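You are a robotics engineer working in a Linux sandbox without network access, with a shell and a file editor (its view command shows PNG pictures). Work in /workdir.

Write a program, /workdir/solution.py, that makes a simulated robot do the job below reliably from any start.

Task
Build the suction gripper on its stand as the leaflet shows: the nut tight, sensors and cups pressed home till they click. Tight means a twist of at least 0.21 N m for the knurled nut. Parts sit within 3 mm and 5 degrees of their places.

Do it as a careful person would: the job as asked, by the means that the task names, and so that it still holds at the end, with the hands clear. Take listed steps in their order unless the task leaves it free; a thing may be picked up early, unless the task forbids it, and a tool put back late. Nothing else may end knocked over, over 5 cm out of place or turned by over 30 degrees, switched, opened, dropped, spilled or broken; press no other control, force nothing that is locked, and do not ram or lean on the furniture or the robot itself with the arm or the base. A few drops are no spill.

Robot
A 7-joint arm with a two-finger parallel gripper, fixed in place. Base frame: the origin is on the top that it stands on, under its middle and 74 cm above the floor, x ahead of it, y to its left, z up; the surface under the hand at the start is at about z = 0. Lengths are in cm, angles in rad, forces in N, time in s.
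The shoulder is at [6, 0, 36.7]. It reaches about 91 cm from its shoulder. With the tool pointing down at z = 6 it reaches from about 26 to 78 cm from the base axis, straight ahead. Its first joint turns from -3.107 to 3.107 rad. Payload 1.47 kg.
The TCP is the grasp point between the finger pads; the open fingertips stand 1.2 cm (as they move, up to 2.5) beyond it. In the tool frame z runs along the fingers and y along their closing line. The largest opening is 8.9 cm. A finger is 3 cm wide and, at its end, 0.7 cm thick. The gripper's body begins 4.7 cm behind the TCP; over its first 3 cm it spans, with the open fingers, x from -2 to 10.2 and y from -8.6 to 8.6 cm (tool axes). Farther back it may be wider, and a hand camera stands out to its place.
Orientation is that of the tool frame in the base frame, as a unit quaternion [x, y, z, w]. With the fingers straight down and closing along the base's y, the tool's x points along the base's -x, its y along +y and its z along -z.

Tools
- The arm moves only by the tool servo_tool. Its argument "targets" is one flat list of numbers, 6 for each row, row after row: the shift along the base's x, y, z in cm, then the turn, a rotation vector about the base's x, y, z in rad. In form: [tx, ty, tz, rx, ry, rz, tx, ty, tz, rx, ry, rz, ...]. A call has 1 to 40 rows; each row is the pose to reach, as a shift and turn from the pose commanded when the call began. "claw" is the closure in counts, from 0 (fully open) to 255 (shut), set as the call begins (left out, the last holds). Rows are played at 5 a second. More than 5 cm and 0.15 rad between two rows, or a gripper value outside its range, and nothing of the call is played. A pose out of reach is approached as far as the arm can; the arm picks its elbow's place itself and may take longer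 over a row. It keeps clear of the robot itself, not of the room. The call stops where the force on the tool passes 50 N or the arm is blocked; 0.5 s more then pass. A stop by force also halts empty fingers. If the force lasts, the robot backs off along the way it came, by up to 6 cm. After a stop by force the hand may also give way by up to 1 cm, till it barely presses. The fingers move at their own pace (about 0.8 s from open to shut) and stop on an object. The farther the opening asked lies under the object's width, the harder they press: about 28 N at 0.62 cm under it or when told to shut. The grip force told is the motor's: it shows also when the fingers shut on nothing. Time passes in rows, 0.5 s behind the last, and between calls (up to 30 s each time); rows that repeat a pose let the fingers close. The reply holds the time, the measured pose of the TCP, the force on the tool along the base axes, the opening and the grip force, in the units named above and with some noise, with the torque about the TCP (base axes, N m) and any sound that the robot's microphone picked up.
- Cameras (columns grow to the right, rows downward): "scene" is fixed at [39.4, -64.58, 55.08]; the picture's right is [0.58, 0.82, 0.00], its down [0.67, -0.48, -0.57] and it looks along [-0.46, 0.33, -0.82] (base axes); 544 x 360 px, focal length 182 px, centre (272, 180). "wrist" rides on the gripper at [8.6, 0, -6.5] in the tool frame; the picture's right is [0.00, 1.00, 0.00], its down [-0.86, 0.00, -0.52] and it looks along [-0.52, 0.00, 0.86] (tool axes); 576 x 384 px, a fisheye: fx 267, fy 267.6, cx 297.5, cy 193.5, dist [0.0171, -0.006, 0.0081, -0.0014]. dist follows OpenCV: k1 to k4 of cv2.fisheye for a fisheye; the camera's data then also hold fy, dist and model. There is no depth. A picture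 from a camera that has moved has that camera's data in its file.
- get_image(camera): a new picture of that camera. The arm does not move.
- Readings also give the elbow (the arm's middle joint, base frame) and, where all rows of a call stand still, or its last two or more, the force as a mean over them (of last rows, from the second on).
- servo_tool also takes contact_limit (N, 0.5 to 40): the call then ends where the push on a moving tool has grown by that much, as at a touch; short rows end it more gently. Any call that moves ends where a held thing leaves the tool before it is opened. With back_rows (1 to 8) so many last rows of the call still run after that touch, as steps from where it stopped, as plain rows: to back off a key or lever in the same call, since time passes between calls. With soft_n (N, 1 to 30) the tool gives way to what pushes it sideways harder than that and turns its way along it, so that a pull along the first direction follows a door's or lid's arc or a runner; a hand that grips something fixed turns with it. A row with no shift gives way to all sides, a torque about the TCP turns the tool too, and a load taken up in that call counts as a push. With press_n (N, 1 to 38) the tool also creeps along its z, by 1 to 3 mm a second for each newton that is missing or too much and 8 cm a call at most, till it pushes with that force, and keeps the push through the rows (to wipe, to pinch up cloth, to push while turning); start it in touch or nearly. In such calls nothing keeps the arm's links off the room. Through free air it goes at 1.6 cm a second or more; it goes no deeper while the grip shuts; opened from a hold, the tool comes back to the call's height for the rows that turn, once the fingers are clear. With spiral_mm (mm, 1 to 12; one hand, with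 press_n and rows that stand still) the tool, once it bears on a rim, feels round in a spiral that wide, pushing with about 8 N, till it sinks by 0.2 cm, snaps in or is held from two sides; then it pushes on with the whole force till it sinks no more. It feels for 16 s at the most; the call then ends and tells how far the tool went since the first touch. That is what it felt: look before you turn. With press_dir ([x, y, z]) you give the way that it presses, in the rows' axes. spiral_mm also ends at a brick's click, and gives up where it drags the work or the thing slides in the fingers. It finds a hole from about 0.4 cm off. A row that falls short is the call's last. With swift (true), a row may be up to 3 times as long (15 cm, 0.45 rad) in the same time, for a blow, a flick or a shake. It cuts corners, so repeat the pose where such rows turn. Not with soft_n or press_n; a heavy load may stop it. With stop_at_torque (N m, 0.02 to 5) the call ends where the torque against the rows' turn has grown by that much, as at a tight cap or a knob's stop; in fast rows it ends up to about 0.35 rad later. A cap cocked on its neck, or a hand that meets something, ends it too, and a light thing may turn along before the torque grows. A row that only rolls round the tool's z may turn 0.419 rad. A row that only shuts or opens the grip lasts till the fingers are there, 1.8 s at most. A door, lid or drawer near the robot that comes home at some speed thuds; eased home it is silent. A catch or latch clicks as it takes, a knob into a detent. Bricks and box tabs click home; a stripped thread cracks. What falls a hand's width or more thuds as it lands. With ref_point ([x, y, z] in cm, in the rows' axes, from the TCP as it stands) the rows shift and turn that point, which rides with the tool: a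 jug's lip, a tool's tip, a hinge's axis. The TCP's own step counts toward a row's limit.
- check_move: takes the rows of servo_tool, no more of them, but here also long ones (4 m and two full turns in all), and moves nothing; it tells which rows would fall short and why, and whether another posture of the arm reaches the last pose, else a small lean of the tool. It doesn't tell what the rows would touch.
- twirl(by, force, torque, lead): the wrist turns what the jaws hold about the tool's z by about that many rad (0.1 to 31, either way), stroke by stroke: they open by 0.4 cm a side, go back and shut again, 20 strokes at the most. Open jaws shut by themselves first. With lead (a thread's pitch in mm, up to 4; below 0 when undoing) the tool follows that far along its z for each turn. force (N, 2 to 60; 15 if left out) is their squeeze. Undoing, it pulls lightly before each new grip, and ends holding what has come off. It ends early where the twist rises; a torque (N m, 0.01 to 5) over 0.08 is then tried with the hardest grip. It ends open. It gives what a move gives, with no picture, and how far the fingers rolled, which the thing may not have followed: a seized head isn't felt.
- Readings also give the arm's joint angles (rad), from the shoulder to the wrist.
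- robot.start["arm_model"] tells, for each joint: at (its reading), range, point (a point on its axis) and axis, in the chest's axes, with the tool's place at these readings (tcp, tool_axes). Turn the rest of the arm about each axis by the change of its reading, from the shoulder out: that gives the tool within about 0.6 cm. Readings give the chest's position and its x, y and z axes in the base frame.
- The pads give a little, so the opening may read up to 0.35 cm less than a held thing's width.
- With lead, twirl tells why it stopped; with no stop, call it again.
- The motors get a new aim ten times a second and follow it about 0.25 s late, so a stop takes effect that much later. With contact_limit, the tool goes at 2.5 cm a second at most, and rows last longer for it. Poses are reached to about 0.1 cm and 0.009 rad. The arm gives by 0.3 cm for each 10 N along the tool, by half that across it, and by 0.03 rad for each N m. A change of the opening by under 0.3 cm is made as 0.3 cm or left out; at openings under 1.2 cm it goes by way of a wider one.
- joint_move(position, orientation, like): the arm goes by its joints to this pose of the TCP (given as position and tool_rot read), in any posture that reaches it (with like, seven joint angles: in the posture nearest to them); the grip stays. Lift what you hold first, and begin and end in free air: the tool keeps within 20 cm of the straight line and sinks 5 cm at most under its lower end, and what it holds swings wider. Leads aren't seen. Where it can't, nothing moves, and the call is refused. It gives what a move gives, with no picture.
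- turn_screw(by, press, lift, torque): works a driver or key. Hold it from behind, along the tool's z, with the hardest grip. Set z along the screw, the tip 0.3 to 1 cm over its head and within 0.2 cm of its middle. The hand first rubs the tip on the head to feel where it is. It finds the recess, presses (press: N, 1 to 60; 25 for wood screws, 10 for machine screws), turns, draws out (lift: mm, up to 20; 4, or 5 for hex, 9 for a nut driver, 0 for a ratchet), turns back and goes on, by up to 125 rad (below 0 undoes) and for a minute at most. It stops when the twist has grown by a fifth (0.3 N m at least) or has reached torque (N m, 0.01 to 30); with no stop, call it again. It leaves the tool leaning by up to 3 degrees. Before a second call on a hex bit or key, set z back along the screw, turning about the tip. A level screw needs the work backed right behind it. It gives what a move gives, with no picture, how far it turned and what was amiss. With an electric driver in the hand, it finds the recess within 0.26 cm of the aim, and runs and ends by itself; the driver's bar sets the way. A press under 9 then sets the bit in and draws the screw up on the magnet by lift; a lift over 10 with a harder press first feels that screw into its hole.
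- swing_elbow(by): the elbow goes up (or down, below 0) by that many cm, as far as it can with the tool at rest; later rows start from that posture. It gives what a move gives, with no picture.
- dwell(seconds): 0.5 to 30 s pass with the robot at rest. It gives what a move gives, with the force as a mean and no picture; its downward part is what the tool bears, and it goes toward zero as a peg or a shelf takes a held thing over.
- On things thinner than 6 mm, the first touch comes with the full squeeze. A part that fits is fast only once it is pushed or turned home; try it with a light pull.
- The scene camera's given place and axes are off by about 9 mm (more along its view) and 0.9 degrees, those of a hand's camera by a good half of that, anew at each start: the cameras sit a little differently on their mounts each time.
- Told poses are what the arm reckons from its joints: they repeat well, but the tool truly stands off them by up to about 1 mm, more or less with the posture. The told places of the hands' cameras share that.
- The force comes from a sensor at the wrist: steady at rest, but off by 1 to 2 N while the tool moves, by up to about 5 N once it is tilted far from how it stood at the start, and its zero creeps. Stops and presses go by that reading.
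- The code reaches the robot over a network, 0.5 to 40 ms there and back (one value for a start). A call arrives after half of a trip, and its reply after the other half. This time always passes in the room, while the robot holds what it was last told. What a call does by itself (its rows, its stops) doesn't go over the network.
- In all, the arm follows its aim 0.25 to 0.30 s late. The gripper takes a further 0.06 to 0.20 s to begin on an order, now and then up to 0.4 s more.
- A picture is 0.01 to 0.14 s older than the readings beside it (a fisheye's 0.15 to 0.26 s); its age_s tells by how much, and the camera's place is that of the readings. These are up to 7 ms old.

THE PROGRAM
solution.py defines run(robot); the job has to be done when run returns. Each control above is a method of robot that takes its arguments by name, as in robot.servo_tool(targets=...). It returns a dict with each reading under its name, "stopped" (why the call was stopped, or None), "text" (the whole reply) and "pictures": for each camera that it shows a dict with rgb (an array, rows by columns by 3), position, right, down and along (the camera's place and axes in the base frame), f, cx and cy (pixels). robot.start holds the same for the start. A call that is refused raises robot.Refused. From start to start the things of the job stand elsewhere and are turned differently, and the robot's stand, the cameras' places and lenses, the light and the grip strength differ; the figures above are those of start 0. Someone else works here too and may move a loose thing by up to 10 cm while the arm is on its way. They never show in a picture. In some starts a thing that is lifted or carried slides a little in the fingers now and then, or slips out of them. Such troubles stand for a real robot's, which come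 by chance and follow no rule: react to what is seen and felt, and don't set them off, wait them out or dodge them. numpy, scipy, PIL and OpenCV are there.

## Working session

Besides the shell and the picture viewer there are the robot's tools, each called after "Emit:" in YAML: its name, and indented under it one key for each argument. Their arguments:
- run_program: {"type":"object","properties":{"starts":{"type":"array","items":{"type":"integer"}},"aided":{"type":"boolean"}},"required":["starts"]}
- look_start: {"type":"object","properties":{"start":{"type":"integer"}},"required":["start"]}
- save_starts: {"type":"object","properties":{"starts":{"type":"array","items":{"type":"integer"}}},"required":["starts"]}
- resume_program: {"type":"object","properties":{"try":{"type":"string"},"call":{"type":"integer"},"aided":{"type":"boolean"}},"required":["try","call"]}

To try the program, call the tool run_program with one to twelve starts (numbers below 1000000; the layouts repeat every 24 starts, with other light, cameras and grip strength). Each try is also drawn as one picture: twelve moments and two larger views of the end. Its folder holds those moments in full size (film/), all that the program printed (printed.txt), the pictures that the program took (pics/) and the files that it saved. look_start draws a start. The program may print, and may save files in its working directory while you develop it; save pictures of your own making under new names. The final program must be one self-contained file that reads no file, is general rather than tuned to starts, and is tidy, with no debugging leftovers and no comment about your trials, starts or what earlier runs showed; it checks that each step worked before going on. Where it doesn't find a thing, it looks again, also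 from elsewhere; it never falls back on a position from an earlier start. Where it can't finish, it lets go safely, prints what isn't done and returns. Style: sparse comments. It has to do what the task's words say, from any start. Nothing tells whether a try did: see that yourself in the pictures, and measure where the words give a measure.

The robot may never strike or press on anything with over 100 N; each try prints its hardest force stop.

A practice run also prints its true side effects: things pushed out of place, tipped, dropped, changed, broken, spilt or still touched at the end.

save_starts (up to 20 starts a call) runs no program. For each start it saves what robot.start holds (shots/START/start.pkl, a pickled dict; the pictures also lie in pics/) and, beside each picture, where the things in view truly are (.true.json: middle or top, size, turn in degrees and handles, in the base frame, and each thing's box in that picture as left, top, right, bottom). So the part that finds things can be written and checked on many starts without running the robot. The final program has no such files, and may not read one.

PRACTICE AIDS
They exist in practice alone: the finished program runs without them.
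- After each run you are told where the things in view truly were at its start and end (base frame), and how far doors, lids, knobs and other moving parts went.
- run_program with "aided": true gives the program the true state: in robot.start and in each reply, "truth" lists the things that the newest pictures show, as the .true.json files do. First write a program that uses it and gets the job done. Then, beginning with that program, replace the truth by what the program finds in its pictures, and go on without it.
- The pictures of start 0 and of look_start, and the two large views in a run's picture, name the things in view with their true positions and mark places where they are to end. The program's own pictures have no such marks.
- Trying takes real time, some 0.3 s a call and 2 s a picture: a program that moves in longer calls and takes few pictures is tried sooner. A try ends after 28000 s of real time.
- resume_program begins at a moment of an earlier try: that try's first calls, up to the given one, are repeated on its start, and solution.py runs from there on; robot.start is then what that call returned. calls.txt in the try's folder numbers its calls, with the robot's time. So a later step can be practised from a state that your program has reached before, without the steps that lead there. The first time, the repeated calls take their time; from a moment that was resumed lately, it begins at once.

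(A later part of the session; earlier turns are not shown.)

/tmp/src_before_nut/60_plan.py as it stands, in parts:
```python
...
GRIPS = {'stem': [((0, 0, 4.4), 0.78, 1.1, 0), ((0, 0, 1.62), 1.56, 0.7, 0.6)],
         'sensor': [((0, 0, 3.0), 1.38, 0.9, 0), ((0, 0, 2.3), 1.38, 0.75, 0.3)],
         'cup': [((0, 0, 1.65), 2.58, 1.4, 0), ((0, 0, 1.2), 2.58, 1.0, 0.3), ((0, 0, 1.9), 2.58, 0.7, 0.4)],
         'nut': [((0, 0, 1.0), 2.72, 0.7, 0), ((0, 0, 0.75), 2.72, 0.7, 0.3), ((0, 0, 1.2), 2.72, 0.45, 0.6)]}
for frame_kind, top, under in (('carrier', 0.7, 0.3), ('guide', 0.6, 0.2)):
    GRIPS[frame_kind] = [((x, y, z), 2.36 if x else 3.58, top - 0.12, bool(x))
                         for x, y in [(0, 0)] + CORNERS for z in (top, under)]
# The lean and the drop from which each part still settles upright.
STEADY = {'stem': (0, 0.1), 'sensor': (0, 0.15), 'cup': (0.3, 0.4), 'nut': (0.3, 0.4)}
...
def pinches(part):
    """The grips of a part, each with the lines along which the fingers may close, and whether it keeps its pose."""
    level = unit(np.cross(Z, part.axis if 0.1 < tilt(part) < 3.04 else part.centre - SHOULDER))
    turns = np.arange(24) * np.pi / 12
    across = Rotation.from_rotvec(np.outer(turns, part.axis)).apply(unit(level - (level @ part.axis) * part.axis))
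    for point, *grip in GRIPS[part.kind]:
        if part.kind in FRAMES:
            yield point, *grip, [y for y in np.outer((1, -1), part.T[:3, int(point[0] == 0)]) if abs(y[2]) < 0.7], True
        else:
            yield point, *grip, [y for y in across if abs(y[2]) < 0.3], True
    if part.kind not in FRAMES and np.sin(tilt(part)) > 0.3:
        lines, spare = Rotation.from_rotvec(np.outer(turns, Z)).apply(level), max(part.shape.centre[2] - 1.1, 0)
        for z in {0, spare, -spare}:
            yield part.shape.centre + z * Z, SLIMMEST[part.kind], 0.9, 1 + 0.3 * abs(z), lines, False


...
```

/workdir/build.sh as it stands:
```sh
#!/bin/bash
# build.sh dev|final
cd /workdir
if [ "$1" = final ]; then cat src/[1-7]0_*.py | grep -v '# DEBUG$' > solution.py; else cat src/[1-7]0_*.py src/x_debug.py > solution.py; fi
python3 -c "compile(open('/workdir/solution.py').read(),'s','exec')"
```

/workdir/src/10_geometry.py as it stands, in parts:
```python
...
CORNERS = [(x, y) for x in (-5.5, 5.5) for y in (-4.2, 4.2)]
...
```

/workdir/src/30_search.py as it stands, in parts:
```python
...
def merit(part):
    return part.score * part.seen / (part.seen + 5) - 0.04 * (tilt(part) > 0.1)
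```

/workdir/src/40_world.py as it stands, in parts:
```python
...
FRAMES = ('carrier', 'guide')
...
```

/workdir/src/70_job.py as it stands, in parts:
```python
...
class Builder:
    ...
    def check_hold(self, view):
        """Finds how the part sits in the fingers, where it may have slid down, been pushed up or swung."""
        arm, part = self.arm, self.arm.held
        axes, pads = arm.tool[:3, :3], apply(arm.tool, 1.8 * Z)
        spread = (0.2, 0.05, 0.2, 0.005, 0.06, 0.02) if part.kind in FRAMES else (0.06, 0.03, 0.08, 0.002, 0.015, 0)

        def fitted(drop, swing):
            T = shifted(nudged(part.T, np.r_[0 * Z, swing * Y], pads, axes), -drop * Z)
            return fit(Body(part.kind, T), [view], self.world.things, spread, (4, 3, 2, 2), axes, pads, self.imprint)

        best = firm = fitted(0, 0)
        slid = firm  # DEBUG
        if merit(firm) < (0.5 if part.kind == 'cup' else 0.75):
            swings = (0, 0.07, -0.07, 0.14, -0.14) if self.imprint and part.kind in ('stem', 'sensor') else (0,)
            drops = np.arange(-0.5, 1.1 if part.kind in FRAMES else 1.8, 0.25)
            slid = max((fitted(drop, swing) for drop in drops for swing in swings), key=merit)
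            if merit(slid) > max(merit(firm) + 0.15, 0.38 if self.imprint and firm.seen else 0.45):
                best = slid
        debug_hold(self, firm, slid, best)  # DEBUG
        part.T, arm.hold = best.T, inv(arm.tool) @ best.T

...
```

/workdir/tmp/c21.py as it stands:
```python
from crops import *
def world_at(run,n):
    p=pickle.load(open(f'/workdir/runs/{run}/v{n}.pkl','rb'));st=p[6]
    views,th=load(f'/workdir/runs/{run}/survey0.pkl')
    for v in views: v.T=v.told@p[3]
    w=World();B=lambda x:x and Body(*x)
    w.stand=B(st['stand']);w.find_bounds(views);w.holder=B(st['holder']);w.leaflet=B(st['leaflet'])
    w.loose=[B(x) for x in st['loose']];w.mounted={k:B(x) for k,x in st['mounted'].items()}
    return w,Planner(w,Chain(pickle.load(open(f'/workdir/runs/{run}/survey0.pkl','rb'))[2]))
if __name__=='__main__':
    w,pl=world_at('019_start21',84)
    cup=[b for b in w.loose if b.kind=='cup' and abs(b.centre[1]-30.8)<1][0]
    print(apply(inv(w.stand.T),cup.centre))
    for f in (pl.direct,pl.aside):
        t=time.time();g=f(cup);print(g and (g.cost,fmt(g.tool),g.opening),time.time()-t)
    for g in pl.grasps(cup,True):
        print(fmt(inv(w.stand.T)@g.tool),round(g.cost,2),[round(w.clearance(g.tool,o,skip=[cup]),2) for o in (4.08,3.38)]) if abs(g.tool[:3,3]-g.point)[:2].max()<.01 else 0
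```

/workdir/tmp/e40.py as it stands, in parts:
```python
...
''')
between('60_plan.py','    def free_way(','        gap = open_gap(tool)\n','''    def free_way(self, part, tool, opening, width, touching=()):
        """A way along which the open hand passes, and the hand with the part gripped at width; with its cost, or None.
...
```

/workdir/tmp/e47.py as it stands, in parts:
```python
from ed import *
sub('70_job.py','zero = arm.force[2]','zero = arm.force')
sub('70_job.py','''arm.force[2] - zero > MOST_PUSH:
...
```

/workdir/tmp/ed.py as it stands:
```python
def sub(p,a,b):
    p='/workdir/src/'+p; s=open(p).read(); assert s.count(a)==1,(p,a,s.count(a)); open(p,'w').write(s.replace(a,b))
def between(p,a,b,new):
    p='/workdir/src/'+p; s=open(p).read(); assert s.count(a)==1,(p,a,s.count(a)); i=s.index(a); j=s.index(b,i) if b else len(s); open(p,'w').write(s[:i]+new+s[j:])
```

```bash
cd /workdir; cat src/20_vision.py src/30_search.py
```

```text
# ---------------------------------------------------------------- pictures

TABLE_BLUE = np.array([70, 100, 145])
SOLID, BLACK, SCARLET, ORANGE, YELLOW, LIGHT, EDGE, HOLE = range(8)


def ramp(v, zero, one):
    return np.clip((v - zero) / (one - zero), 0, 1)


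def white_balance(picture):
    """The gains that bring the table top to its standard colour."""
    rgb = cv2.blur(np.asarray(picture['rgb'], np.float32), (5, 5)).reshape(-1, 3)
    rgb = rgb[rgb[:, 2] > 50]
    blueness = rgb[:, 2] / (rgb[:, 0] + 1)
    return (TABLE_BLUE / np.median(rgb[blueness > 0.85 * np.percentile(blueness, 95)], 0)).astype(np.float32)


class View:
    """A picture, with the tool's pose and the hand's opening when it was taken."""

    def __init__(self, picture, tool, width, mount, gains):
        self.data, self.tool = picture, tool
        self.rgb = np.asarray(picture['rgb'], np.float32) * gains
        self.told = from_axes(picture['position'], picture['right'], picture['along'])
        self.T = self.told @ mount
        self.hand = Body('hand', tool, hand_shape(round(width, 1), False))

    @cached_property
    def tones(self):
        """How well each pixel fits each tone, from 0 to 1; SOLID is all that is not table."""
        r, g, b = cv2.split(cv2.GaussianBlur(self.rgb, (0, 0), 0.7))
        level, warmth, hue = (r + g + b) / 3, (r - b) / (r + b + 10), (g - b) / np.maximum(r - b, 1)
        solid, warm = ramp(warmth, -0.26, -0.14), ramp(warmth, 0.14, 0.26)
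        return [solid, ramp(warmth, -0.3, -0.2) * ramp(level, 55, 38), warm * ramp(hue, 0.22, 0.12),
                warm * ramp(hue, 0.1, 0.2) * ramp(hue, 0.58, 0.48), warm * ramp(hue, 0.48, 0.58),
                solid * (1 - warm) * ramp(level, 60, 95), ramp(np.hypot(*np.gradient(level)) / np.sqrt(level + 10), 0.1, 0.8),
                ramp(level / (cv2.blur(level, (15, 15)) + 1), 0.9, 0.6)]

    @cached_property
    def grain(self):
        smooth = cv2.blur(self.rgb[100:-100, 100:-100], (1, 3))
        return np.median(np.linalg.norm(smooth[:, 2:] - smooth[:, :-2], axis=2)) / 1.7

    def unhidden(self, bodies, tall=2.5):
        """1 where the picture shows neither the hand nor what stands that tall of these bodies."""
        mask = np.ones(self.rgb.shape[:2], np.float32)
        for body in [self.hand, *bodies]:
            for P in body.shape.shells():
                P = apply(body.T, P)
                if P[:, 2].max() > tall:
                    uv = self.project(P)[(P - self.eye) @ self.T[:3, 2] > 0.5]
                    if len(uv) > 2:
                        cv2.fillConvexPoly(mask, cv2.convexHull(uv.round().astype(np.int32)), 0)
        return cv2.erode(mask, np.ones((5, 5)))

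    @property
    def eye(self):
        return self.T[:3, 3]

    def project(self, P, T=None):
        T, c = self.T if T is None else T, self.data
        q = (P - T[:3, 3]) @ T[:3, :3]
        r = np.hypot(q[..., 0], q[..., 1]) + 1e-9
        if c.get('model') == 'fisheye':
            t = np.arctan2(r, q[..., 2])
            k, t2 = c['dist'], np.minimum(t * t, 2.0)
            scale = t * (1 + t2 * (k[0] + t2 * (k[1] + t2 * (k[2] + t2 * k[3])))) / r
        else:
            scale = 1 / np.maximum(q[..., 2], 1e-3)
        return np.stack([c['cx'] + c['f'] * scale * q[..., 0], c['cy'] + c.get('fy', c['f']) * scale * q[..., 1]], -1)

    def inside(self, uv, border=4):
        c, (h, w) = self.data, self.rgb.shape[:2]
        u, v = uv[..., 0], uv[..., 1]
        ok = (u > border) & (u < w - 1 - border) & (v > border) & (v < h - 1 - border)
        if c.get('model') == 'fisheye':
            ok &= np.hypot(u - c['cx'], v - c['cy']) < 1.07 * c['f'] - border
        return ok

    def shows(self, point):
        ray = self.eye + np.outer(np.arange(4, 14, 0.5), unit(point - self.eye))
        return self.inside(self.project(point), 12) and self.hand.gap(ray) > 0

    def sample(self, image, uv):
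        return cv2.remap(image, uv.astype(np.float32), None, cv2.INTER_LINEAR)

    def outline(self, body, others):
        """The visible outline of a body: points in its frame, picture normals, materials, and which are faint."""
        P, tangent, out, material, face = body.shape.contour(apply(inv(body.T), self.eye))
        W, is_mark = apply(body.T, P), face.any(1)
        uv = self.project(W)
        i = np.flatnonzero(self.inside(uv, 6))
        start = apply(body.T, P[i] + np.where(is_mark[i, None], 0.14 * face[i], 0.05 * out[i]))
        ray = unit(start - self.eye)
        distance = np.linalg.norm(start - self.eye, axis=1)[:, None]
        steps = np.hstack([np.minimum(np.arange(4, 14, 0.6) - distance, -1),
                           np.maximum(np.sinh(np.linspace(-2.9, 2.4, 60)) * 1.6, 2 - distance)])
        line = (start[:, None] + steps[..., None] * ray[:, None]).reshape(-1, 3)
        met, own = np.full(steps.shape, -1), np.zeros(steps.shape, bool)
        for other in [self.hand] + [b for b in others if b is not body] + [body]:
            margin = 0 if other is body else 0.2 if other is self.hand else 0.03
            j, d = other.near(line, margin + 0.01)
            within = d.min(1) < margin
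            met.flat[j[within]] = other.shape.material[d.argmin(1)[within]]
            own.flat[j[within]] = other is body or other is self.hand
        first = np.arange(len(i)), (met >= 0).argmax(1)
        faint = (GROUP[met[first]] == GROUP[material[i]]) & ~is_mark[i]
        keep = ((met[first] < 0) | (steps[first] > 0.01)) & ~(faint & own[first]) & (W[i, 2] > -0.3)
        i, faint = i[keep], faint[keep] | (is_mark[i] & (material[i] == DARK) & (body.shape.material == DARK).all())[keep]
        along = unit(self.project(apply(body.T, P[i] + 0.02 * tangent[i])) - uv[i])
        normal = along[:, ::-1] * (1, -1)
        normal *= np.sign(((self.project(apply(body.T, P[i] + 0.02 * out[i])) - uv[i]) * normal).sum(1))[:, None]
        return P[i], normal, material[i], faint

    def find_edges(self, uv, normal, material, faint, span):
        """The likeliest edge across each outline point: its offset in px and its strength."""
        s = np.arange(-2 * span - 3, 2 * span + 4) / 2
        along = normal[:, ::-1] * (1, -1)
        colour = sum(self.sample(self.rgb, (uv + k * along)[:, None] + s[:, None] * normal[:, None])
                     for k in (-1, 0, 1)) / 3
        drop = colour[:, :-4] - colour[:, 4:]
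        step = (drop * CONTRAST[material][:, None]).sum(2)
        either = faint | (material == STEEL)
        step[either] = np.linalg.norm(drop[either], axis=2) / 1.7
        s = s[2:-2]
        peak = (step[:, 1:-1] >= step[:, :-2]) & (step[:, 1:-1] >= step[:, 2:])
        weighed = np.sqrt(np.maximum(step[:, 1:-1], 0)) * peak * np.exp(-0.5 * (s[1:-1] / (0.8 * span)) ** 2)
        k, n = weighed.argmax(1) + 1, np.arange(len(uv))
        a, b, c = step[n, k - 1], step[n, k], step[n, k + 1]
        offset = s[k] + 0.25 * np.clip((a - c) / np.minimum(a - 2 * b + c, -1e-6), -1, 1)
        return offset, np.where(weighed.max(1) > 0, b, 0)


def solve(residuals, spread, weights, scale, start=None):
    """Robust Gauss-Newton; spread is the prior deviation of each unknown from zero."""
    spread = np.asarray(spread, float)
    x = np.zeros(len(spread)) if start is None else np.array(start, float)
    free = np.flatnonzero(spread > 0)
    r = residuals(x)
    J = np.column_stack([(residuals(x + 1e-4 * np.eye(len(x))[k]) - r) / 1e-4 for k in free])
    prior, dx = np.diag(spread[free] ** -2.0), np.zeros(len(free))
    for _ in range(5):
        w = weights / (1 + ((r + J @ dx) / scale) ** 2) ** 2
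        dx = -np.linalg.solve(J.T @ (w[:, None] * J) + prior, J.T @ (w * r) + prior @ x[free])
    x[free] += dx
    return x


class Match:
    """The edges that a view shows along a body's outline."""

    def __init__(self, view, body, others):
        self.view, self.body, self.bias = view, body, 0.0
        self.P, self.normal, self.material, self.faint = view.outline(body, others)
        self.vote = np.where(self.faint, 0.5, 1)

    def search(self, span):
        uv = self.view.project(apply(self.body.T, self.P))
        self.offset, strength = self.view.find_edges(uv + self.bias * self.normal, self.normal, self.material,
                                                     self.faint, span)
        self.found = uv + self.offset[:, None] * self.normal
        self.weight = self.vote * np.clip((strength - 1 - 1.6 * self.view.grain) / np.where(self.faint, 6, 15), 0, 1)

    def misses(self, T, camera=None):
        return ((self.view.project(apply(T, self.P), camera) - self.found) * self.normal).sum(1)

    def again(self, view, body):
        """The same edges, as they were found, in a later view of a held part."""
        later = copy.copy(self)
        later.view, later.body, later.bias, later.vote = view, body, self.offset[:, None], self.weight + 0.01
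        return later


def matches(bodies, views, others):
    found = [Match(view, body, others) for body in bodies for view in views]
    return [m for m in found if len(m.P) >= 6]


def nudged(T, x, about, axes=np.eye(3)):
    """T after a shift x[:3] and a turn x[3:] about a point, both in the given axes."""
    return pose(about + axes @ x[:3], axes @ x[3:]) @ pose(-about) @ T


def support(found):
    """The share of the outline that lies on an edge of the right kind."""
    for m in found:
        m.search(2)
    hits = sum((m.weight / (1 + (m.offset / 0.8) ** 4)).sum() for m in found)
    return hits / sum(m.vote.sum() for m in found) if found else 0.0


def fit(body, views, others, spread, spans=(6, 4, 3, 2, 2), axes=np.eye(3), about=None, like=None):
    """Moves the body onto the edges in the views, as far as spread (3 shifts, 3 turns) allows."""
    T0, x, found = body.T, np.zeros(6), []
    about = body.centre if about is None else about
    for k, span in enumerate(spans):
        if k in (0, len(spans) - 2):
            found = [like.again(view, body) for view in views] if like else matches([body], views, others)
        if not found:
            break
        for m in found:
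            m.search(span)
        x = solve(lambda x: np.concatenate([m.misses(nudged(T0, x, about, axes)) for m in found]), spread,
                  np.concatenate([m.weight for m in found]), span / 2, x)
        body.T = nudged(T0, x, about, axes)
    body.score, body.seen = support(found), sum(len(m.P) for m in found)
    return body


def calibrate(bodies, views, others, mount, spans=(8, 6, 4, 3, 2, 2)):
    """Fits the camera's true seat on the hand together with bodies that lie on the table."""
    x = np.r_[mount[:3, 3], turn_between(np.eye(4), mount), np.zeros(6 * len(bodies))]
    spread = np.r_[[0.6] * 3, [0.012] * 3, [2, 2, 0.02, 0, 0, 0.2] * len(bodies)]
    starts = [(b.T, b.centre) for b in bodies]

    def place(x):
        return {b: nudged(T, x[6 * k + 6:6 * k + 12], about) for k, (b, (T, about)) in enumerate(zip(bodies, starts))}

    def residuals(x):
        T, seat = place(x), pose(x[:3], x[3:6])
        return np.concatenate([m.misses(T[m.body], m.view.told @ seat) for m in found])

    for k, span in enumerate(spans):
        if k in (0, len(spans) - 3):
            found = matches(bodies, views, others)
        for m in found:
            m.search(span)
        x = solve(residuals, spread, np.concatenate([m.weight for m in found]), span / 2, x)
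        mount = pose(x[:3], x[3:6])
        for view in views:
            view.T = view.told @ mount
        for body, T in place(x).items():
            body.T = T
    return mount


# ---------------------------------------------------------------- finding things

class Map:
    """The views laid onto a grid over the table, in the axes of a frame."""

    def __init__(self, frame, x, y, step, views, cover=(), tall=2.5):
        self.frame, self.step, self.views = frame, step, views
        self.x, self.y = np.meshgrid(np.arange(*x, step), np.arange(*y, step))
        self.points = apply(frame, np.dstack([self.x, self.y, 0 * self.x]))
        self.open = [view.unhidden(cover, tall) for view in views]

    def crop(self):
        """Leaves out what the views show beyond the grid's rim."""
        rim = np.vstack([self.points[0], self.points[:, -1], self.points[-1, ::-1], self.points[::-1, 0]])
        for view, mask in zip(self.views, self.open):
            mask *= cv2.fillPoly(np.zeros_like(mask), [view.project(rim).round().astype(np.int32)], 1)

    def layer(self, tone, z, unseen=0.0):
        """The mean of a tone over the views that see each point at height z."""
        P = self.points + np.multiply.outer(z, Z)
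        total, weight = 0.01 * unseen, 0.01
        for view, mask in zip(self.views, self.open):
            uv = view.project(P)
            w = view.inside(uv) * view.sample(mask, uv) * 900 / ((P - view.eye) ** 2).sum(2)
            total, weight = total + w * view.sample(view.tones[tone], uv), weight + w
        return (total / weight).astype(np.float32)

    def peaks(self, layer, pattern, radius, turns, count, apart, allowed=True):
        """Where a pattern fits best; pattern(P) gives pairs of a region and its weight."""
        ticks = np.arange(-round(radius / self.step), round(radius / self.step) + 1) * self.step
        P = np.dstack([*np.meshgrid(ticks, ticks), np.zeros((len(ticks),) * 2)]).reshape(-1, 3)
        scores = []
        for turn in turns:
            kernel = sum(w * region / region.sum() for region, w in pattern(apply(pose(turn=-turn * Z), P)))
            scores.append(cv2.filter2D(layer, -1, kernel.reshape(len(ticks), -1).astype(np.float32)))
        best, which, out = np.where(allowed, np.max(scores, 0), 0), np.argmax(scores, 0), []
        while len(out) < count and best.max() > 0.1:
            at = np.unravel_index(best.argmax(), best.shape)
            out.append((best[at], self.frame @ pose((self.x[at], self.y[at], 0), turns[which[at]] * Z)))
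            best[np.hypot(self.x - self.x[at], self.y - self.y[at]) < apart] = 0
        return out


def section(kind, z):
    def pattern(P):
        d = SHAPES[kind].distances(P + z * Z).min(1)
        return (d < 0, 1), ((d > 0.5) & (d < 1.6), -1)
    return pattern


def leaflet_foot(P):
    x, y = abs(P[:, 0]), P[:, 1]
    strip = (y > 0.2) & (y < 1.7)
    return (strip & (x < 21), 1), ((y < -0.2) & (y > -1.7) & (x < 21), -0.6), (strip & (x > 21) & (x < 24), -0.4)


ON_TABLE = (1.5, 1.5, 0.02, 0, 0, 0.12)
ASKEW = (1.5, 1.5, 1.5, 0.2, 0.2, 0.2)
WIDE_SPANS = (8, 6, 4, 3, 2, 2)


def find_flat(kind, grid, tone, z, others, count=3):
    """The best fit of a thing that lies flat on the table and looks the same after half a turn."""
    found = [Body(kind, T) for _, T in grid.peaks(grid.layer(tone, z), section(kind, z - 0.1), 15,
                                                  np.arange(0, np.pi, np.pi / 36), count, 6)]
    for body in found:
        fit(body, nearest_views(grid.views, body.centre, 4), others, ON_TABLE, WIDE_SPANS)
    return max(found, key=lambda b: b.score * min(b.seen, 60), default=None)


def find_askew(kind, grid, tone, others):
    """Fits of a frame that has come to rest at any height and tilt, in the three spots where its tone is thickest."""
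    grid.crop()
    volume = np.dstack([grid.layer(tone, z, 0.4) for z in np.arange(0, 15, grid.step)]).swapaxes(0, 1)
    volume, corner = np.pad(volume, 1), np.array([grid.x.min(), grid.y.min(), 0]) - grid.step
    P = np.array(list(itertools.product(np.arange(-8, 8.1), np.arange(-7, 7.1), [0.0])))
    (inside, _), (outside, _) = section(kind, 0.4)(P)
    weights = (inside / inside.sum() - outside / outside.sum())[inside | outside]
    random, count, odds = np.random.default_rng(0), 30000, ramp(volume.astype(float), 0.5, 1) ** 3 + 1e-12
    starts = []
    for _ in range(3):
        R = Rotation.from_euler('ZYZ', random.random((count, 3)) ** (1, 2, 1) * (2 * np.pi, np.pi / 2, np.pi))
        cells = np.unravel_index(random.choice(odds.size, count, p=odds.ravel() / odds.sum()), odds.shape)
        at = corner + grid.step * np.column_stack(cells) - R.apply(random.choice(P[inside], count))
        for spread in (1, 0.8, 0.6, 0.4, 0.3, 0.2, 0):
            Q = P[inside | outside] @ R.as_matrix().swapaxes(1, 2) + at[:, None]
            score = ndimage.map_coordinates(volume, ((Q - corner) / grid.step).T, order=1).T @ weights
            best = np.repeat(np.argsort(-score)[:300], 20)
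            jitter = spread * random.normal(size=(len(best), 6)) * (np.arange(len(best)) % 20 > 0)[:, None]
            at, R = at[best] + jitter[:, :3], Rotation.from_rotvec(0.15 * jitter[:, 3:]) * R[best]
        most = len(starts) + 3
        for T in (grid.frame @ pose(p, turn) @ pose(-0.4 * Z) for p, turn in zip(at[::20], R[::20].as_rotvec())):
            if len(starts) < most and all(np.linalg.norm((T - U)[:3, 3]) + 5 * angle(T[:3, 2], U[:3, 2]) > 1.5
                                          for U in starts):
                starts.append(T)
        odds[1:-1, 1:-1][np.hypot(grid.x - at[0, 0], grid.y - at[0, 1]).T < 12] = 1e-12
    return [fit(Body(kind, T), nearest_views(grid.views, T[:3, 3], 5), others, ASKEW, (12, 10, 8, 6, 4, 3, 2, 2))
            for T in starts]


def turned_over(part, views, others):
    """The fit of a frame or nut that lies the other way up, with its widest slab in the same place."""
    T = part.T @ pose(2 * part.shape.mid[part.shape.half[:, 0].argmax(), 2] * Z, np.pi * X)
    return fit(Body(part.kind, T), nearest_views(views, part.centre, 4), others, (0.3, 0.3, 0.3, 0.02, 0.02, 0.02))


def face_checked(guide, views, others):
    """The guide, turned over where the red round its two large holes tells so: on top, dark grommets cover it."""
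    agreement = 0
    for view, (x, y) in itertools.product(views, GROMMETS):
        facing = unit(apply(inv(guide.T), view.eye) - (x, y, 0.4))[2]
        P = np.vstack([ring(r, 0.9 * (facing > 0), 12, (x, y + along)) for r, along in ((0.85, 0), (0.4, 2.2), (0.4, -2.2))])
        uv = view.project(apply(guide.T, P))[None]
        hole, *bar = view.sample(view.tones[SCARLET], uv).reshape(3, -1).mean(1)
        if min(bar) > 0.7 and view.inside(uv).all() and view.shows(apply(guide.T, (x, y, 0.4))):
            agreement += ramp(abs(facing), 0.5, 0.8) * np.sign(facing) * (0.65 - hole / min(bar))
    return turned_over(guide, views, others) if agreement < -0.1 else guide


def find_leaflet(frame, views):
    grid = Map(frame, (-40, 40), (0, 36), 0.5, views)
    found = grid.peaks(grid.layer(SOLID, 0.4, 0.5), leaflet_foot, 25, np.arange(-0.2, 0.21, 0.02), 1, 5,
                       (abs(grid.x) < 10) & (grid.y > 10) & (grid.y < 26))
    score, T = found[0] if found else (0, frame @ pose(17 * Y))
    leaflet = Body('leaflet', T @ pose(turn=(np.pi / 2 - 0.47) * X))
    leaflet.score = score
    return leaflet


def find_stand(views):
    """The stand as the newest view shows it, with its y toward the leaflet."""
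    plinth = [Body('plinth', np.eye(4))]
    stand = find_flat('stand', Map(np.eye(4), (-50, 85), (-85, 85), 0.5, views[-1:], plinth), SOLID, 1.0, plinth, 5)
    if stand and merit(stand) < 0.55:
        stand = max((fit(Body('stand', stand.T @ pose(turn=turn * Z)), views[-1:], plinth, ON_TABLE, WIDE_SPANS)
                     for turn in np.arange(12) * np.pi / 12), key=merit)
    if stand:
        stand.T = max(stand.T, stand.T @ pose(turn=np.pi * Z), key=lambda T: find_leaflet(T, views).score)
    return stand


def unvisited(views):
    """A point well within the table and in easy reach, far from where the camera has been."""
    grid = Map(np.eye(4), (-50, 85), (-85, 85), 2, views)
    table = ndimage.binary_closing(grid.layer(SOLID, 0, 1) < 0.35, iterations=4)
    room = grid.step * ndimage.distance_transform_edt(table)
    reach = np.linalg.norm((grid.points - SHOULDER)[..., :2], axis=2)
    distance = np.min([np.linalg.norm((grid.points - view.eye)[..., :2], axis=2) for view in views], 0)
    value = np.minimum(room, 14) - np.maximum(abs(reach - 48) - 10, 0) + 0.1 * distance
    return grid.points.reshape(-1, 3)[value.argmax()]


def nearest_views(views, point, count):
    return sorted((v for v in views if v.shows(point)), key=lambda v: np.linalg.norm(v.eye - point))[:count]


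# Each small part's tone, where that lies along its axis, and the tilts at which the part comes to rest.
LOOKS = {'stem': (YELLOW, 1.62, (0, 1.69)), 'sensor': (ORANGE, 2.7, (0, 1.66, 1.29, np.pi)),
         'cup': (BLACK, 1.2, (0, 1.34, np.pi)), 'nut': (LIGHT, 1.1, (0, np.pi / 2, np.pi))}


def mark(part):
    return apply(part.T, LOOKS[part.kind][1] * Z) if part.kind in LOOKS else part.centre


def tilt(part):
    return angle(part.axis, Z)


def resting(kind, at, lean=0.0, turn=0.0):
    """A part that rests on the level of at, with its toned middle above it."""
    part = Body(kind, pose(turn=turn * Z) @ pose(turn=lean * Y))
    part.T[:3, 3] = at - (*mark(part)[:2], apply(part.T, part.shape.skin)[:, 2].min())
    return part


def settled(part):
    """The pose into which a part sinks when it is let go on the table."""
    rest = min(LOOKS[part.kind][2] if part.kind in LOOKS else (0, np.pi / 2, np.pi), key=lambda lean: abs(lean - tilt(part)))
    T = nudged(part.T, np.r_[0 * Z, (rest - tilt(part)) * unit(np.cross(Z, part.axis))], mark(part))
    return shifted(T, -apply(T, part.shape.skin)[:, 2].min() * Z)


def spot(P):
    return (r < 0.6, 1), ((r > 1.7) & (r < 2.3), -0.8)


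def rim(P):
    return ((r > 1.15) & (r < 1.5), 1), ((r > 0.7) & (r < 1.0), -0.6), ((r > 1.8) & (r < 2.2), -0.4)


def dot(P):
    return (r < 0.4, 1), ((r > 0.7) & (r < 1.2), -1)


def clues(kind):
    """What gives a part away: a tone, its pattern and its height."""
    tone, _, leans = LOOKS[kind]
    spots = [(tone, spot, mark(resting(kind, 0 * Z, lean))[2]) for lean in leans[:2]]
    return spots + {'nut': [(HOLE, dot, 1.5), (EDGE, rim, 1.4)], 'cup': [(EDGE, rim, 2.2)]}.get(kind, [])


def bedding(part, others):
    """The gap between a part and what is nearest to it; below zero where it would be sunk in."""
    skin = apply(part.T, part.shape.skin)
    return min(skin[:, 2].min(), *(b.gap(skin) for b in others if b is not part))


def shaft_turns(at, views):
    """The two likeliest headings of a lying stem's shaft, from its collar."""
    turns = np.arange(120) * np.pi / 60
    strips = [(x, y, 0.7 - 0.11 * x) for y in (0, -0.8, 0.8) for x in np.arange(1.2, 4.5, 0.3)]
    P = at + np.array([apply(pose(turn=turn * Z), strips) for turn in turns])
    tone = sum((view.sample(view.tones[SOLID], view.project(P)) for view in views), 0 * P[..., 0])
    ridge = ndimage.gaussian_filter1d(tone.reshape(len(turns), 3, -1).mean(2) @ (1, -0.5, -0.5), 1, mode='wrap')
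    peaks = np.where(ridge == ndimage.maximum_filter1d(ridge, 15, mode='wrap'), ridge, -9)
    return turns[np.argsort(-peaks)[:2]]


def best_rest(kind, at, views, others):
    """Tries each way in which the part can rest near a point."""
    def settle(start, spread, spans=(6, 4, 3, 2)):
        return fit(start, views, others, spread, spans)

    def value(part):
        return merit(part) + min(bedding(part, others) + 0.2, 0)

    def rested(part):
        lying = np.sin(tilt(part)) > 0.1
        starts = [nudged(part.T, np.r_[d, turn * lying * Z], mark(part))
                  for d, turn in zip(ring(0.6, n=5), (0, 0.3, -0.3, 0, 0))]
        starts += [nudged(part.T, np.r_[0 * Z, turn * Z], mark(part)) for turn in (0.5, -0.5, np.pi) * int(lying)]
        return max([part] + [settle(Body(kind, T), (0.5, 0.5, 0.03, 0, 0, 0.3 * lying)) for T in starts], key=value)

    views, found = nearest_views(views, at, 4), []
    for lean in LOOKS[kind][2]:
        lying = np.sin(lean) > 0.1
        tries = [settle(resting(kind, at, lean, turn), (0.5, 0.5, 0.03, 0, 0, 0.5 * lying))
                 for turn in (np.arange(0, 6.28, np.pi / 3) if lying else [0])]
        for turn in shaft_turns(at, views) if lying and kind == 'stem' else ():
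            tries.append(settle(resting(kind, at, lean, turn), (0.3, 0.3, 0.03, 0, 0, 0.02)))
        found.append(max(tries, key=value))
        if found[0].score > 0.85:
            break
    if 0.2 < max(found, key=value).score < 0.65:
        found = list(map(rested, found))
    best = max(found, key=value)
    if max(b.score for b in found) > 0.25 and value(best) < 0.65 and len(views) > 1:
        starts = [Body(kind, b.T) for b in found]
        starts += [resting(kind, at * (1, 1, 0) + max(at[2] - 1, 0.2) * Z, 0.45, k * np.pi / 2) for k in range(4)]
        leaning = max((settle(b, (0.5, 0.5, 0.4, 0.25, 0.25, 0.25), (6, 4, 3, 3, 2, 2)) for b in starts), key=value)
        if kind == 'nut':
            leaning = max(leaning, turned_over(leaning, views, others), key=value)
        if value(leaning) > value(best) + 0.12:
            return leaning
    return best


def merit(part):
    return part.score * part.seen / (part.seen + 5) - 0.04 * (tilt(part) > 0.1)
```

```bash
cd /workdir; grep -h "   press " runs/034*/log.txt | head -50; cat tmp/lg.sh tmp/resume.sh tmp/stub.py
```

```text
   press True [-5.3 -2.5 19.5] [0.07 0.   0.07]
   press True [-5.4 -2.  17. ] [0.04 0.01 0.07]
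   press True [-4.8 -1.8 19.7] [ 0.04 -0.05  0.05]
   press True [-4.9 -1.6 19.3] [0.07 0.1  0.01]
   press True [-4.6 -0.1 15.1] [0.07 0.03 0.03]
   press True [-4.3 -1.8 16.3] [0.1  0.08 0.02]
   press True [-2.6 -3.9 14.7] [0.06 0.05 0.07]
   press True [-5.6 -4.7 20.2] [-0.   -0.03  0.09]
   press True [-3.5 -3.8 18.5] [0.02 0.12 0.03]
   press True [-5.1 -2.5 19.8] [0.05 0.08 0.04]
   press True [-3.9 -3.5 18.3] [0.05 0.15 0.03]
   press True [-3.7 -1.3 15.7] [0.11 0.01 0.1 ]
   press True [-5.4  0.1 19.5] [0.08 0.07 0.11]
   press True [-2.4 -0.7 14.9] [0.07 0.02 0.08]
   press True [-4.4 -0.2 19.3] [0.09 0.06 0.08]
   press True [-4.1  0.7 17.4] [0.12 0.05 0.08]
   press True [-4.  -0.1 16. ] [0.18 0.07 0.05]
   press True [-2.5  3.4 14.5] [ 0.09 -0.03  0.01]
   press True [-2.9  5.6 19.1] [ 0.06 -0.05  0.04]
   press True [-2.3  5.4 21.2] [ 0.1  -0.09 -0.02]
   press True [-2.5  4.9 19.9] [ 0.16 -0.05 -0.02]
   press True [-1.6  4.6 18.7] [ 0.04 -0.12 -0.03]
   press True [-2.9  4.8 19.3] [ 0.06 -0.07  0.02]
   press True [-3.4 -3.2 15.5] [0.03 0.08 0.06]
   press True [-4.7 -3.1 16.7] [0.14 0.02 0.04]
   press True [-2.3 -1.6 14.6] [0.11 0.12 0.02]
   press True [-3.5 -3.5 18.6] [0.06 0.06 0.05]
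   press True [-3.8 -1.4 16.5] [0.11 0.04 0.01]
   press True [-4.6 -2.8 17.8] [ 0.1   0.1  -0.01]
   press True [-2.2 -3.4 16.3] [0.05 0.07 0.06]
   press True [-4.4 -4.  19.3] [0.1  0.04 0.01]
   press True [-2.6 -5.1 21.4] [0.02 0.15 0.03]
   press True [-1.9 -5.2 20.8] [0.09 0.1  0.04]
   press True [-4.  -3.3 19.7] [0.09 0.08 0.02]
   press True [-3.6 -3.5 18. ] [ 0.05  0.08 -0.03]
#!/bin/bash
# lg.sh run [from-pattern] [lines]
f=/workdir/runs/$1/log.txt
grep -v "^    [a-z]" $f | sed "s/'stopped in row [0-9]*: touch'/T/; s/  */ /g" | cut -c1-${W:-190} | if [ -n "$2" ]; then grep -m1 -B${B:-8} -A${3:-30} -- "$2"; else cat; fi
#!/bin/bash
# resume.sh run n [python statements to run instead of build; b = builder]
cd /workdir; ./build.sh dev
cat >> solution.py <<F

def run(robot):
    D = '/workdir/runs/$1/'
    p, sv = pickle.load(open(D + 'v$2.pkl', 'rb')), pickle.load(open(D + 'survey0.pkl', 'rb'))
    o = robot.dwell(seconds=0.5)
    robot = Spy(robot)
    robot.start = {**sv[2], **{k: v for k, v in o.items() if k != 'pictures'}}
    b = Builder(robot)
    w, st, B = b.world, p[6], lambda x: x and Body(*x)
    b.arm.mount, b.arm.gains = p[3], p[4]
    w.stand = B(st['stand']); w.find_bounds([View(d, t, 8.9, p[3], p[4]) for d, t in sv[0]])
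    w.holder, w.leaflet = B(st['holder']), B(st['leaflet'])
    w.loose, w.mounted = [B(x) for x in st['loose']], {k: B(x) for k, x in st['mounted'].items()}
    if st['held']:
        b.arm.held = B(st['held']); b.arm.hold = inv(p[1]) @ b.arm.held.T
    def go(n=30):
        for _ in range(n):
            if b.to_do: b.persist(lambda: b.mount(b.to_do[0]))
    try:
$(echo "${3:-go()}" | sed 's/^/        /')
    except Mishap as m:
        print('Giving up', m)
    b.finish(); print([s[0] for s in b.to_do]); debug_end(b)
F
from c21 import *
def stub(w,ch,tool,width,held=None,hold=None,q=None):
    a=Arm.__new__(Arm);a.world,a.chain,a.tool,a.width,a.held,a.hold,a.cruise=w,ch,tool,width,held,hold,CRUISE
    a.q=ch.inverse(tool) if q is None else q
    if held: held.T=tool@hold
    return a
def who(a,T,q=None):
    w=a.world;out=[]
    allb=w.things+w.walls
    load=a.held and Body(a.held.kind,T@a.hold)
    for b in allb:
        g=w.clearance(T,a.width,() if q is None else a.chain.links(q),load,[x for x in allb if x is not b])
        if g<1.5: out.append((b.kind,round(g,2)))
    return out
```

```bash
cd /workdir; cp -r src /workdir/tmp/src_034; cd tmp; cat > e1.py <<'F'
from ed import *
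between('60_plan.py', "for frame_kind, top, under in", "# The lean and the drop", '''for frame_kind, top, under, weight in (('carrier', 0.7, 0.3, 0.5), ('guide', 0.6, 0.2, 0.15)):
    GRIPS[frame_kind] = [((x, y, z), 2.36 if y else 3.58, top - 0.12, weight * np.hypot(x, y))
                         for x, y in [(0, 0), (-2.3, 0), (2.3, 0)] + CORNERS for z in (top, under)]
''')
sub('60_plan.py', "int(point[0] == 0)", "int(point[1] == 0)")
sub('70_job.py', '''            slid = max((fitted(drop, swing) for drop in drops for swing in swings), key=merit)
''', '''            starts = list(itertools.product(drops, swings))
            if part.kind in FRAMES and merit(firm) < 0.45:
                starts += [(0, swing) for swing in np.arange(-1.5, 1.51, 0.05)]
            slid = max((fitted(*start) for start in starts), key=merit)
''')
F
python3 e1.py; cd ..; ./build.sh dev; cat tmp/crops.py | head -30; W=220 B=3 tmp/lg.sh 034_start112 "drop" 50
```

```text
from det import *
def V(run,n):
    p=pickle.load(open(f'/workdir/runs/{run}/v{n}.pkl','rb')); v=View(*p[:5]); v.n=n; v.truth=p[5]; return v
def allv(run,a=0,b=9999):
    ns=sorted(int(f.split('/v')[-1][:-4]) for f in glob.glob(f'/workdir/runs/{run}/v*.pkl'))
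    return [V(run,n) for n in ns if a<=n<=b]
def crop(v,c,r=3.2,size=200,gain=1.3):
    c=np.asarray(c,float);q=v.project(c);s=size/2/(r*267/np.linalg.norm(c-v.eye))
    M=np.array([[s,0,size/2-s*q[0]],[0,s,size/2-s*q[1]]]);im=np.clip(cv2.warpAffine(v.rgb,M,(size,size),flags=cv2.INTER_CUBIC)*gain,0,255).astype(np.uint8)
    cv2.putText(im,f'{getattr(v,"n","")} d{np.linalg.norm(c-v.eye):.0f}',(3,12),0,.4,(255,255,0),1);return im
if __name__=='__main__':
    ims=[]
    for run,a,b,c,g in (('017_start6',0,55,(43.4,22.3,2.1),2),('017_start10',0,80,(57.6,-10.1,2.1),2),('017_start6',0,81,(65.7,22.9,2.4),1),('017_start4',248,300,(61.8,14.9,2.4),1)):
        vs=allv(run,a,b);vs=nearest_views(vs,np.array(c),6);ims+=[crop(v,c,gain=g) for v in vs]
    mont(ims,6,'/workdir/tmp/o.png')
 take carrier [21.75 28.5 -0.02] yaw 7.5 tilt 0 by [21.75 28.5 2.53] yaw 7.5 tilt 180 open 5.1 cost 0.14 legs 2 False
 seen@105 [21.71 28.46 -0.03] yaw 7.5 tilt 0 score 0.76 156 err [ 0. 0.1 -0. ] T0 Y7.0
 width 3.6 point [ 0.09 -0. 1.86]
 | drop [40.6 19.6 16.8] [ 2.5 -2.1 0. ]
## the carrier slipped out (test); trying again
world@127 stand [38.08 21.56 -0. ] yaw -0.1 tilt 0 mount [ 0.12 -0.09 -0.09] extent [-58. 60. -41. 37.] leaflet 0.90 lacking []
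 take carrier [37.32 17.45 4.36] yaw -5.1 tilt 53 by [31.88 18.43 9.31] yaw 84.9 tilt 128 open 3.9 cost 3.18 legs 2 [43.55 -4.21 2.64] yaw -14.8 tilt 179
 |130 193.7 [31.8, 18.44, 16.68] F [1.3, 2.2, -0.8] w 3.83 ['out of reach, approached as far as the arm can: row 1']
 elbow [-2.1 -7.5 -1. ] [-2. -7.2 -1. ] 0.03 1.1
 seen@132 [37.32 17.48 4.38] yaw -5.1 tilt 53 score 0.93 124 err [0. 0.1 0. ] T52 Y-5.0
 width 2.41 point [0. 0.05 1.93]
 hold@140 w 2.41 firm [-0.1 -0.07 -0.05] [-0. -1. 1.] 0.08 115 slid [ 0.01 0.04 -0.29] [ 0.2 0.1 -0.7] 0.10 115 err [-0.3 0.2 4.2] T43 Y-104.0 
## the place on the table is taken; trying again
 hold@144 w 2.41 firm [-0.01 0.03 -0.01] [ 0. 2.2 -0.2] 0.09 101 slid [-0. 0.05 -0.51] [ 0.1 -2.2 -0.8] 0.10 113 err [-0.3 -0. 4. ] T41 Y-95.0 
## the place on the table is taken; trying again
 hold@148 w 2.41 firm [-0.02 -0. -0.15] [ 0. -0.6 -0.2] 0.07 102 slid [-0.02 -0. -0.22] [-0.1 1.8 0.4] 0.10 99 err [-6.5 3.4 4.8] T131 Y-117.0 
## the place on the table is taken; trying again
 detour [ 0. 0.31 0.15 2.32 -0.05 0.55 0.67] [49.45 7.44 11.9 ] yaw -27.2 tilt 178 [-17.62 43.6 9.95] yaw 112.1 tilt 178
 |153 230.8 [-11.19, 31.64, 29.68] F [0.2, -0.1, -2.4] w 2.41 ['out of reach, approached as far as the arm can: row 1']
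 elbow [-7.4 -3.4 -1.1] [-7.4 -3.5 -1.1] 0.06 0.8
 |155 232.8 [-11.31, 31.87, 29.66] F [0.2, -0.4, -2.3] w 2.41 ["out of reach, approached as far as the arm can: row 1 (row 1: the arm would meet the robot's body; short by 1.9 cm and 0.035 rad)"]
 change posture [ 1.34 -0.43 0.67 2.46 0.31 1.04 -0.26] [2.07 0.49 0. 2.11 0.01 0.57 0.1 ] [-11.31 31.87 29.66] yaw 118.5 tilt 179 [-17.62 43.6 9.95] yaw 112.1 tilt 178
 posture [-0.72 -0.93 0.66 0.32 0.31 0.51 -0.37] [2.07 0.49 0. 2.11 0.01 0.57 0.1 ]
## the arm did not get there; trying again
 |158 236.4 [-12.78, 34.28, 30.91] F [0.0, -0.9, -2.4] w 2.41 ["out of reach, approached as far as the arm can: row 2 (row 2: the arm would meet the robot's body; short by 0.8 cm and 0.017 rad)"]
 change posture [ 1.71 -0.27 0.31 2.37 0.16 1.02 -0.23] [ 2.11 0.4 0. 2.26 -0.02 0.51 -0.42] [-12.78 34.28 30.91] yaw 123.5 tilt 177 [-17.59 39.46 9.95] yaw 146.5 tilt 178
## the arm did not get there; trying again
 |161 241.1 [-13.22, 36.7, 22.81] F [0.2, -0.5, -2.2] w 2.41 ["out of reach, approached as far as the arm can: row 6 (row 6: the arm would meet the robot's body; short by 1.0 cm and 0.052 rad)"]
 change posture [ 2.49 -0.06 -0.45 2.41 0. 0.76 -0.72] [ 2.07 0.26 0. 2.51 -0.08 0.38 -1.38] [-13.22 36.7 22.81] yaw 158.1 tilt 178 [-12.94 34.88 9.95] yaw -157.9 tilt 178
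## the arm did not get there; trying again
 |164 246.2 [-12.03, 42.03, 28.46] F [0.1, -0.5, -2.2] w 2.41 ["out of reach, approached as far as the arm can: row 9 (row 9: the arm would meet the robot's body; short by 1.0 cm and 0.122 rad)"]
 change posture [ 2.36 -0.01 -0.37 2.19 -0.03 0.94 0.19] [1.86 0.5 0. 2.1 0.05 0.55 1.43] [-12.03 42.03 28.46] yaw 104.1 tilt 178 [-8.91 48.29 9.95] yaw 22.2 tilt 178
 hold@168 w 2.44 firm [ 0.06 -0.04 0.08] [-0.1 2.6 0.7] 0.10 99 slid [-0.03 0.06 -0.62] [-0.1 -0.7 -0.4] 0.11 100 err [-7. -2.5 4.4] T132 Y-68.0 
## the place on the table is taken; trying again
 |172 261.1 [28.06, 7.38, 22.61] F [0.1, -0.3, -2.1] w 2.41 ['out of reach, approached as far as the arm can: row 1']
 elbow [ 4.7 -12. -2.9] [ 3.6 -9.7 -1.8] 0.05 1.4
 hold@174 w 2.41 firm [-0.02 -0.04 0.02] [-0.1 1.6 0.7] 0.26 99 slid [-0.02 -0.04 0.02] [-0.1 1.6 0.7] 0.26 99 err [-7.1 -0.4 4.9] T128 Y-86.0 
## the place on the table is taken; trying again
## there is no room for the carrier; trying again
## Giving up: there is no room for the carrier.
## there is no room for the carrier
 |178 270.7 [27.95, 7.22, 10.19] F [0.2, -0.4, -2.2] w 2.41 [T]
 |179 271.8 [27.97, 7.21, 9.89] F [0.2, -0.2, -2.3] w 2.41 [T]
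 |180 272.8 [27.92, 7.32, 9.76] F [0.3, -0.5, -2.2] w 2.41 [T]
 |181 273.8 [27.98, 7.31, 9.63] F [0.2, 0.0, -2.2] w 2.41 [T]
 |182 274.8 [27.88, 7.29, 9.33] F [0.4, -0.3, -2.2] w 2.41 [T]
## Not mounted: carrier, stem, stem, stem, stem, guide, nut, sensor, sensor, cup, cup, cup, cup.
```

```bash
cd /workdir; W=220 B=3 tmp/lg.sh 034_start110 "drop" 400 | grep -n "drop\|##\|take guide\|stroke\|world" | head -50
```

```text
1: take guide [31.15 39.79 0.03] yaw 50.9 tilt 1 by [31.13 39.81 2.58] yaw 50.9 tilt 179 open 5.1 cost 0.07 legs 2 False
4: | drop [34.5 0.2 19.2] [1.8 3.1 0. ]
5:## the guide slipped out (test); trying again
6:world@268 stand [31.44 1.97 -0. ] yaw -90.0 tilt 0 mount [-0.43 0.01 0.01] extent [-58. 60. -41. 37.] leaflet 0.90 lacking []
11: take guide [38.33 -3.75 2.31] yaw 80.0 tilt 20 by [29.37 -8.23 3.27] yaw -143.7 tilt 160 open 0.0 cost -2.26 legs 2 [32.14 -7.08 3.27] yaw -143.7 tilt 160
13: stroke [2.77 1.15 0. ]
14:## the guide had to be raked out; trying again
15:world@304 stand [31.44 1.97 -0. ] yaw -90.0 tilt 0 mount [-0.43 0.01 0.01] extent [-58. 60. -41. 37.] leaflet 0.90 lacking []
20: take guide [39.32 -3.28 2.2 ] yaw 84.3 tilt 19 by [ 39.63 -12.4 3.34] yaw 94.7 tilt 167 open 0.0 cost -2.14 legs 2 [39.63 -7.4 3.34] yaw 94.7 tilt 167
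22: stroke [0. 5. 0.]
23:## the guide had to be raked out; trying again
24:world@340 stand [31.44 1.97 -0. ] yaw -90.0 tilt 0 mount [-0.43 0.01 0.01] extent [-58. 60. -41. 37.] leaflet 0.90 lacking []
29: take guide [38.91 -0.44 0.64] yaw 83.4 tilt 5 by [36.94 1.91 3.39] yaw -96.2 tilt 154 open 0.0 cost -0.54 legs 4 [39.06 -0.21 3.39] yaw -96.2 tilt 154
32: stroke [ 2.12 -2.12 0. ]
34:## the guide had to be raked out; trying again
35:world@380 stand [31.44 1.97 -0. ] yaw -90.0 tilt 0 mount [-0.43 0.01 0.01] extent [-58. 60. -41. 37.] leaflet 0.90 lacking []
38: take guide [41.15 -2.03 0.56] yaw 88.1 tilt 5 by [ 41.2 -10.77 3.12] yaw -100.6 tilt 180 open 0.0 cost -1.54 legs 2 [41.2 -6.77 3.12] yaw -100.6 tilt 180
40: stroke [0. 4. 0.]
41:## the guide had to be raked out; trying again
42:world@414 stand [31.44 1.97 -0. ] yaw -90.0 tilt 0 mount [-0.43 0.01 0.01] extent [-58. 60. -41. 37.] leaflet 0.90 lacking []
47: take guide [39.12 1.18 0.76] yaw 104.4 tilt 5 by [35.3 -9.29 3.51] yaw -111.4 tilt 157 open 0.0 cost -1.13 legs 2 [36.06 -7.45 3.51] yaw -111.4 tilt 157
50: stroke [0.77 1.85 0. ]
51:## the guide had to be raked out; trying again
52:world@452 stand [31.44 1.97 -0. ] yaw -90.0 tilt 0 mount [-0.43 0.01 0.01] extent [-58. 60. -41. 37.] leaflet 0.90 lacking []
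83: take guide [39.23 1.14 0.68] yaw 104.2 tilt 5 by [36.87 -0.68 3.56] yaw -114.7 tilt 153 open 0.0 cost -0.33 legs 4 [37.8 -0.29 3.56] yaw -114.7 tilt 153
85: stroke [0.92 0.38 0. ]
86:## the guide had to be raked out; trying again
87:world@548 stand [31.44 1.97 -0. ] yaw -90.0 tilt 0 mount [-0.43 0.01 0.01] extent [-58. 60. -41. 37.] leaflet 0.90 lacking []
90: take guide [39.72 1.25 0.67] yaw 103.8 tilt 5 by [35.69 -8.78 3.2 ] yaw 71.8 tilt 173 open 0.0 cost -1.32 legs 2 [36.08 -7.86 3.2 ] yaw 71.8 tilt 173
92: stroke [0.38 0.92 0. ]
93:## the guide had to be raked out; trying again
94:world@583 stand [31.44 1.97 -0. ] yaw -90.0 tilt 0 mount [-0.43 0.01 0.01] extent [-58. 60. -41. 37.] leaflet 0.90 lacking []
99: take guide [39.69 1.24 0.65] yaw -76.2 tilt 5 by [36.73 -7.87 3.41] yaw 23.2 tilt 147 open 0.0 cost -0.95 legs 2 [37.11 -6.94 3.41] yaw 23.2 tilt 147
101: stroke [0.38 0.92 0. ]
102:## the guide had to be raked out; trying again
103:world@619 stand [31.44 1.97 -0. ] yaw -90.0 tilt 0 mount [-0.43 0.01 0.01] extent [-58. 60. -41. 37.] leaflet 0.90 lacking []
108: take guide [39.69 1.23 0.66] yaw 103.8 tilt 5 by [35.82 -8.56 3.26] yaw 105.5 tilt 167 open 0.0 cost -1.24 legs 2 [36.2 -7.64 3.26] yaw 105.5 tilt 167
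110: stroke [0.38 0.92 0. ]
111:## the guide had to be raked out; trying again
112:world@656 stand [31.44 1.97 -0. ] yaw -90.0 tilt 0 mount [-0.43 0.01 0.01] extent [-58. 60. -41. 37.] leaflet 0.90 lacking []
117: take guide [39.69 1.26 0.67] yaw 103.8 tilt 5 by [36.41 -8.81 3.14] yaw -117.5 tilt 152 open 0.0 cost -0.97 legs 2 [36.79 -7.88 3.14] yaw -117.5 tilt 152
119: stroke [0.38 0.92 0. ]
120:## the guide had to be raked out; trying again
121:world@692 stand [31.44 1.97 -0. ] yaw -90.0 tilt 0 mount [-0.43 0.01 0.01] extent [-58. 60. -41. 37.] leaflet 0.90 lacking []
126: take guide [39.69 1.26 0.67] yaw -76.1 tilt 5 by [35.68 -8.64 3.31] yaw -81.2 tilt 169 open 0.0 cost -1.20 legs 2 [36.06 -7.71 3.31] yaw -81.2 tilt 169
128: stroke [0.38 0.92 0. ]
129:## the guide had to be raked out; trying again
130:world@728 stand [31.44 1.97 -0. ] yaw -90.0 tilt 0 mount [-0.43 0.01 0.01] extent [-58. 60. -41. 37.] leaflet 0.90 lacking []
133: take guide [39.69 1.26 0.67] yaw -76.1 tilt 5 by [36.48 -8.46 3.21] yaw -137.5 tilt 154 open 0.0 cost -1.01 legs 2 [36.87 -7.54 3.21] yaw -137.5 tilt 154
135: stroke [0.38 0.92 0. ]
```

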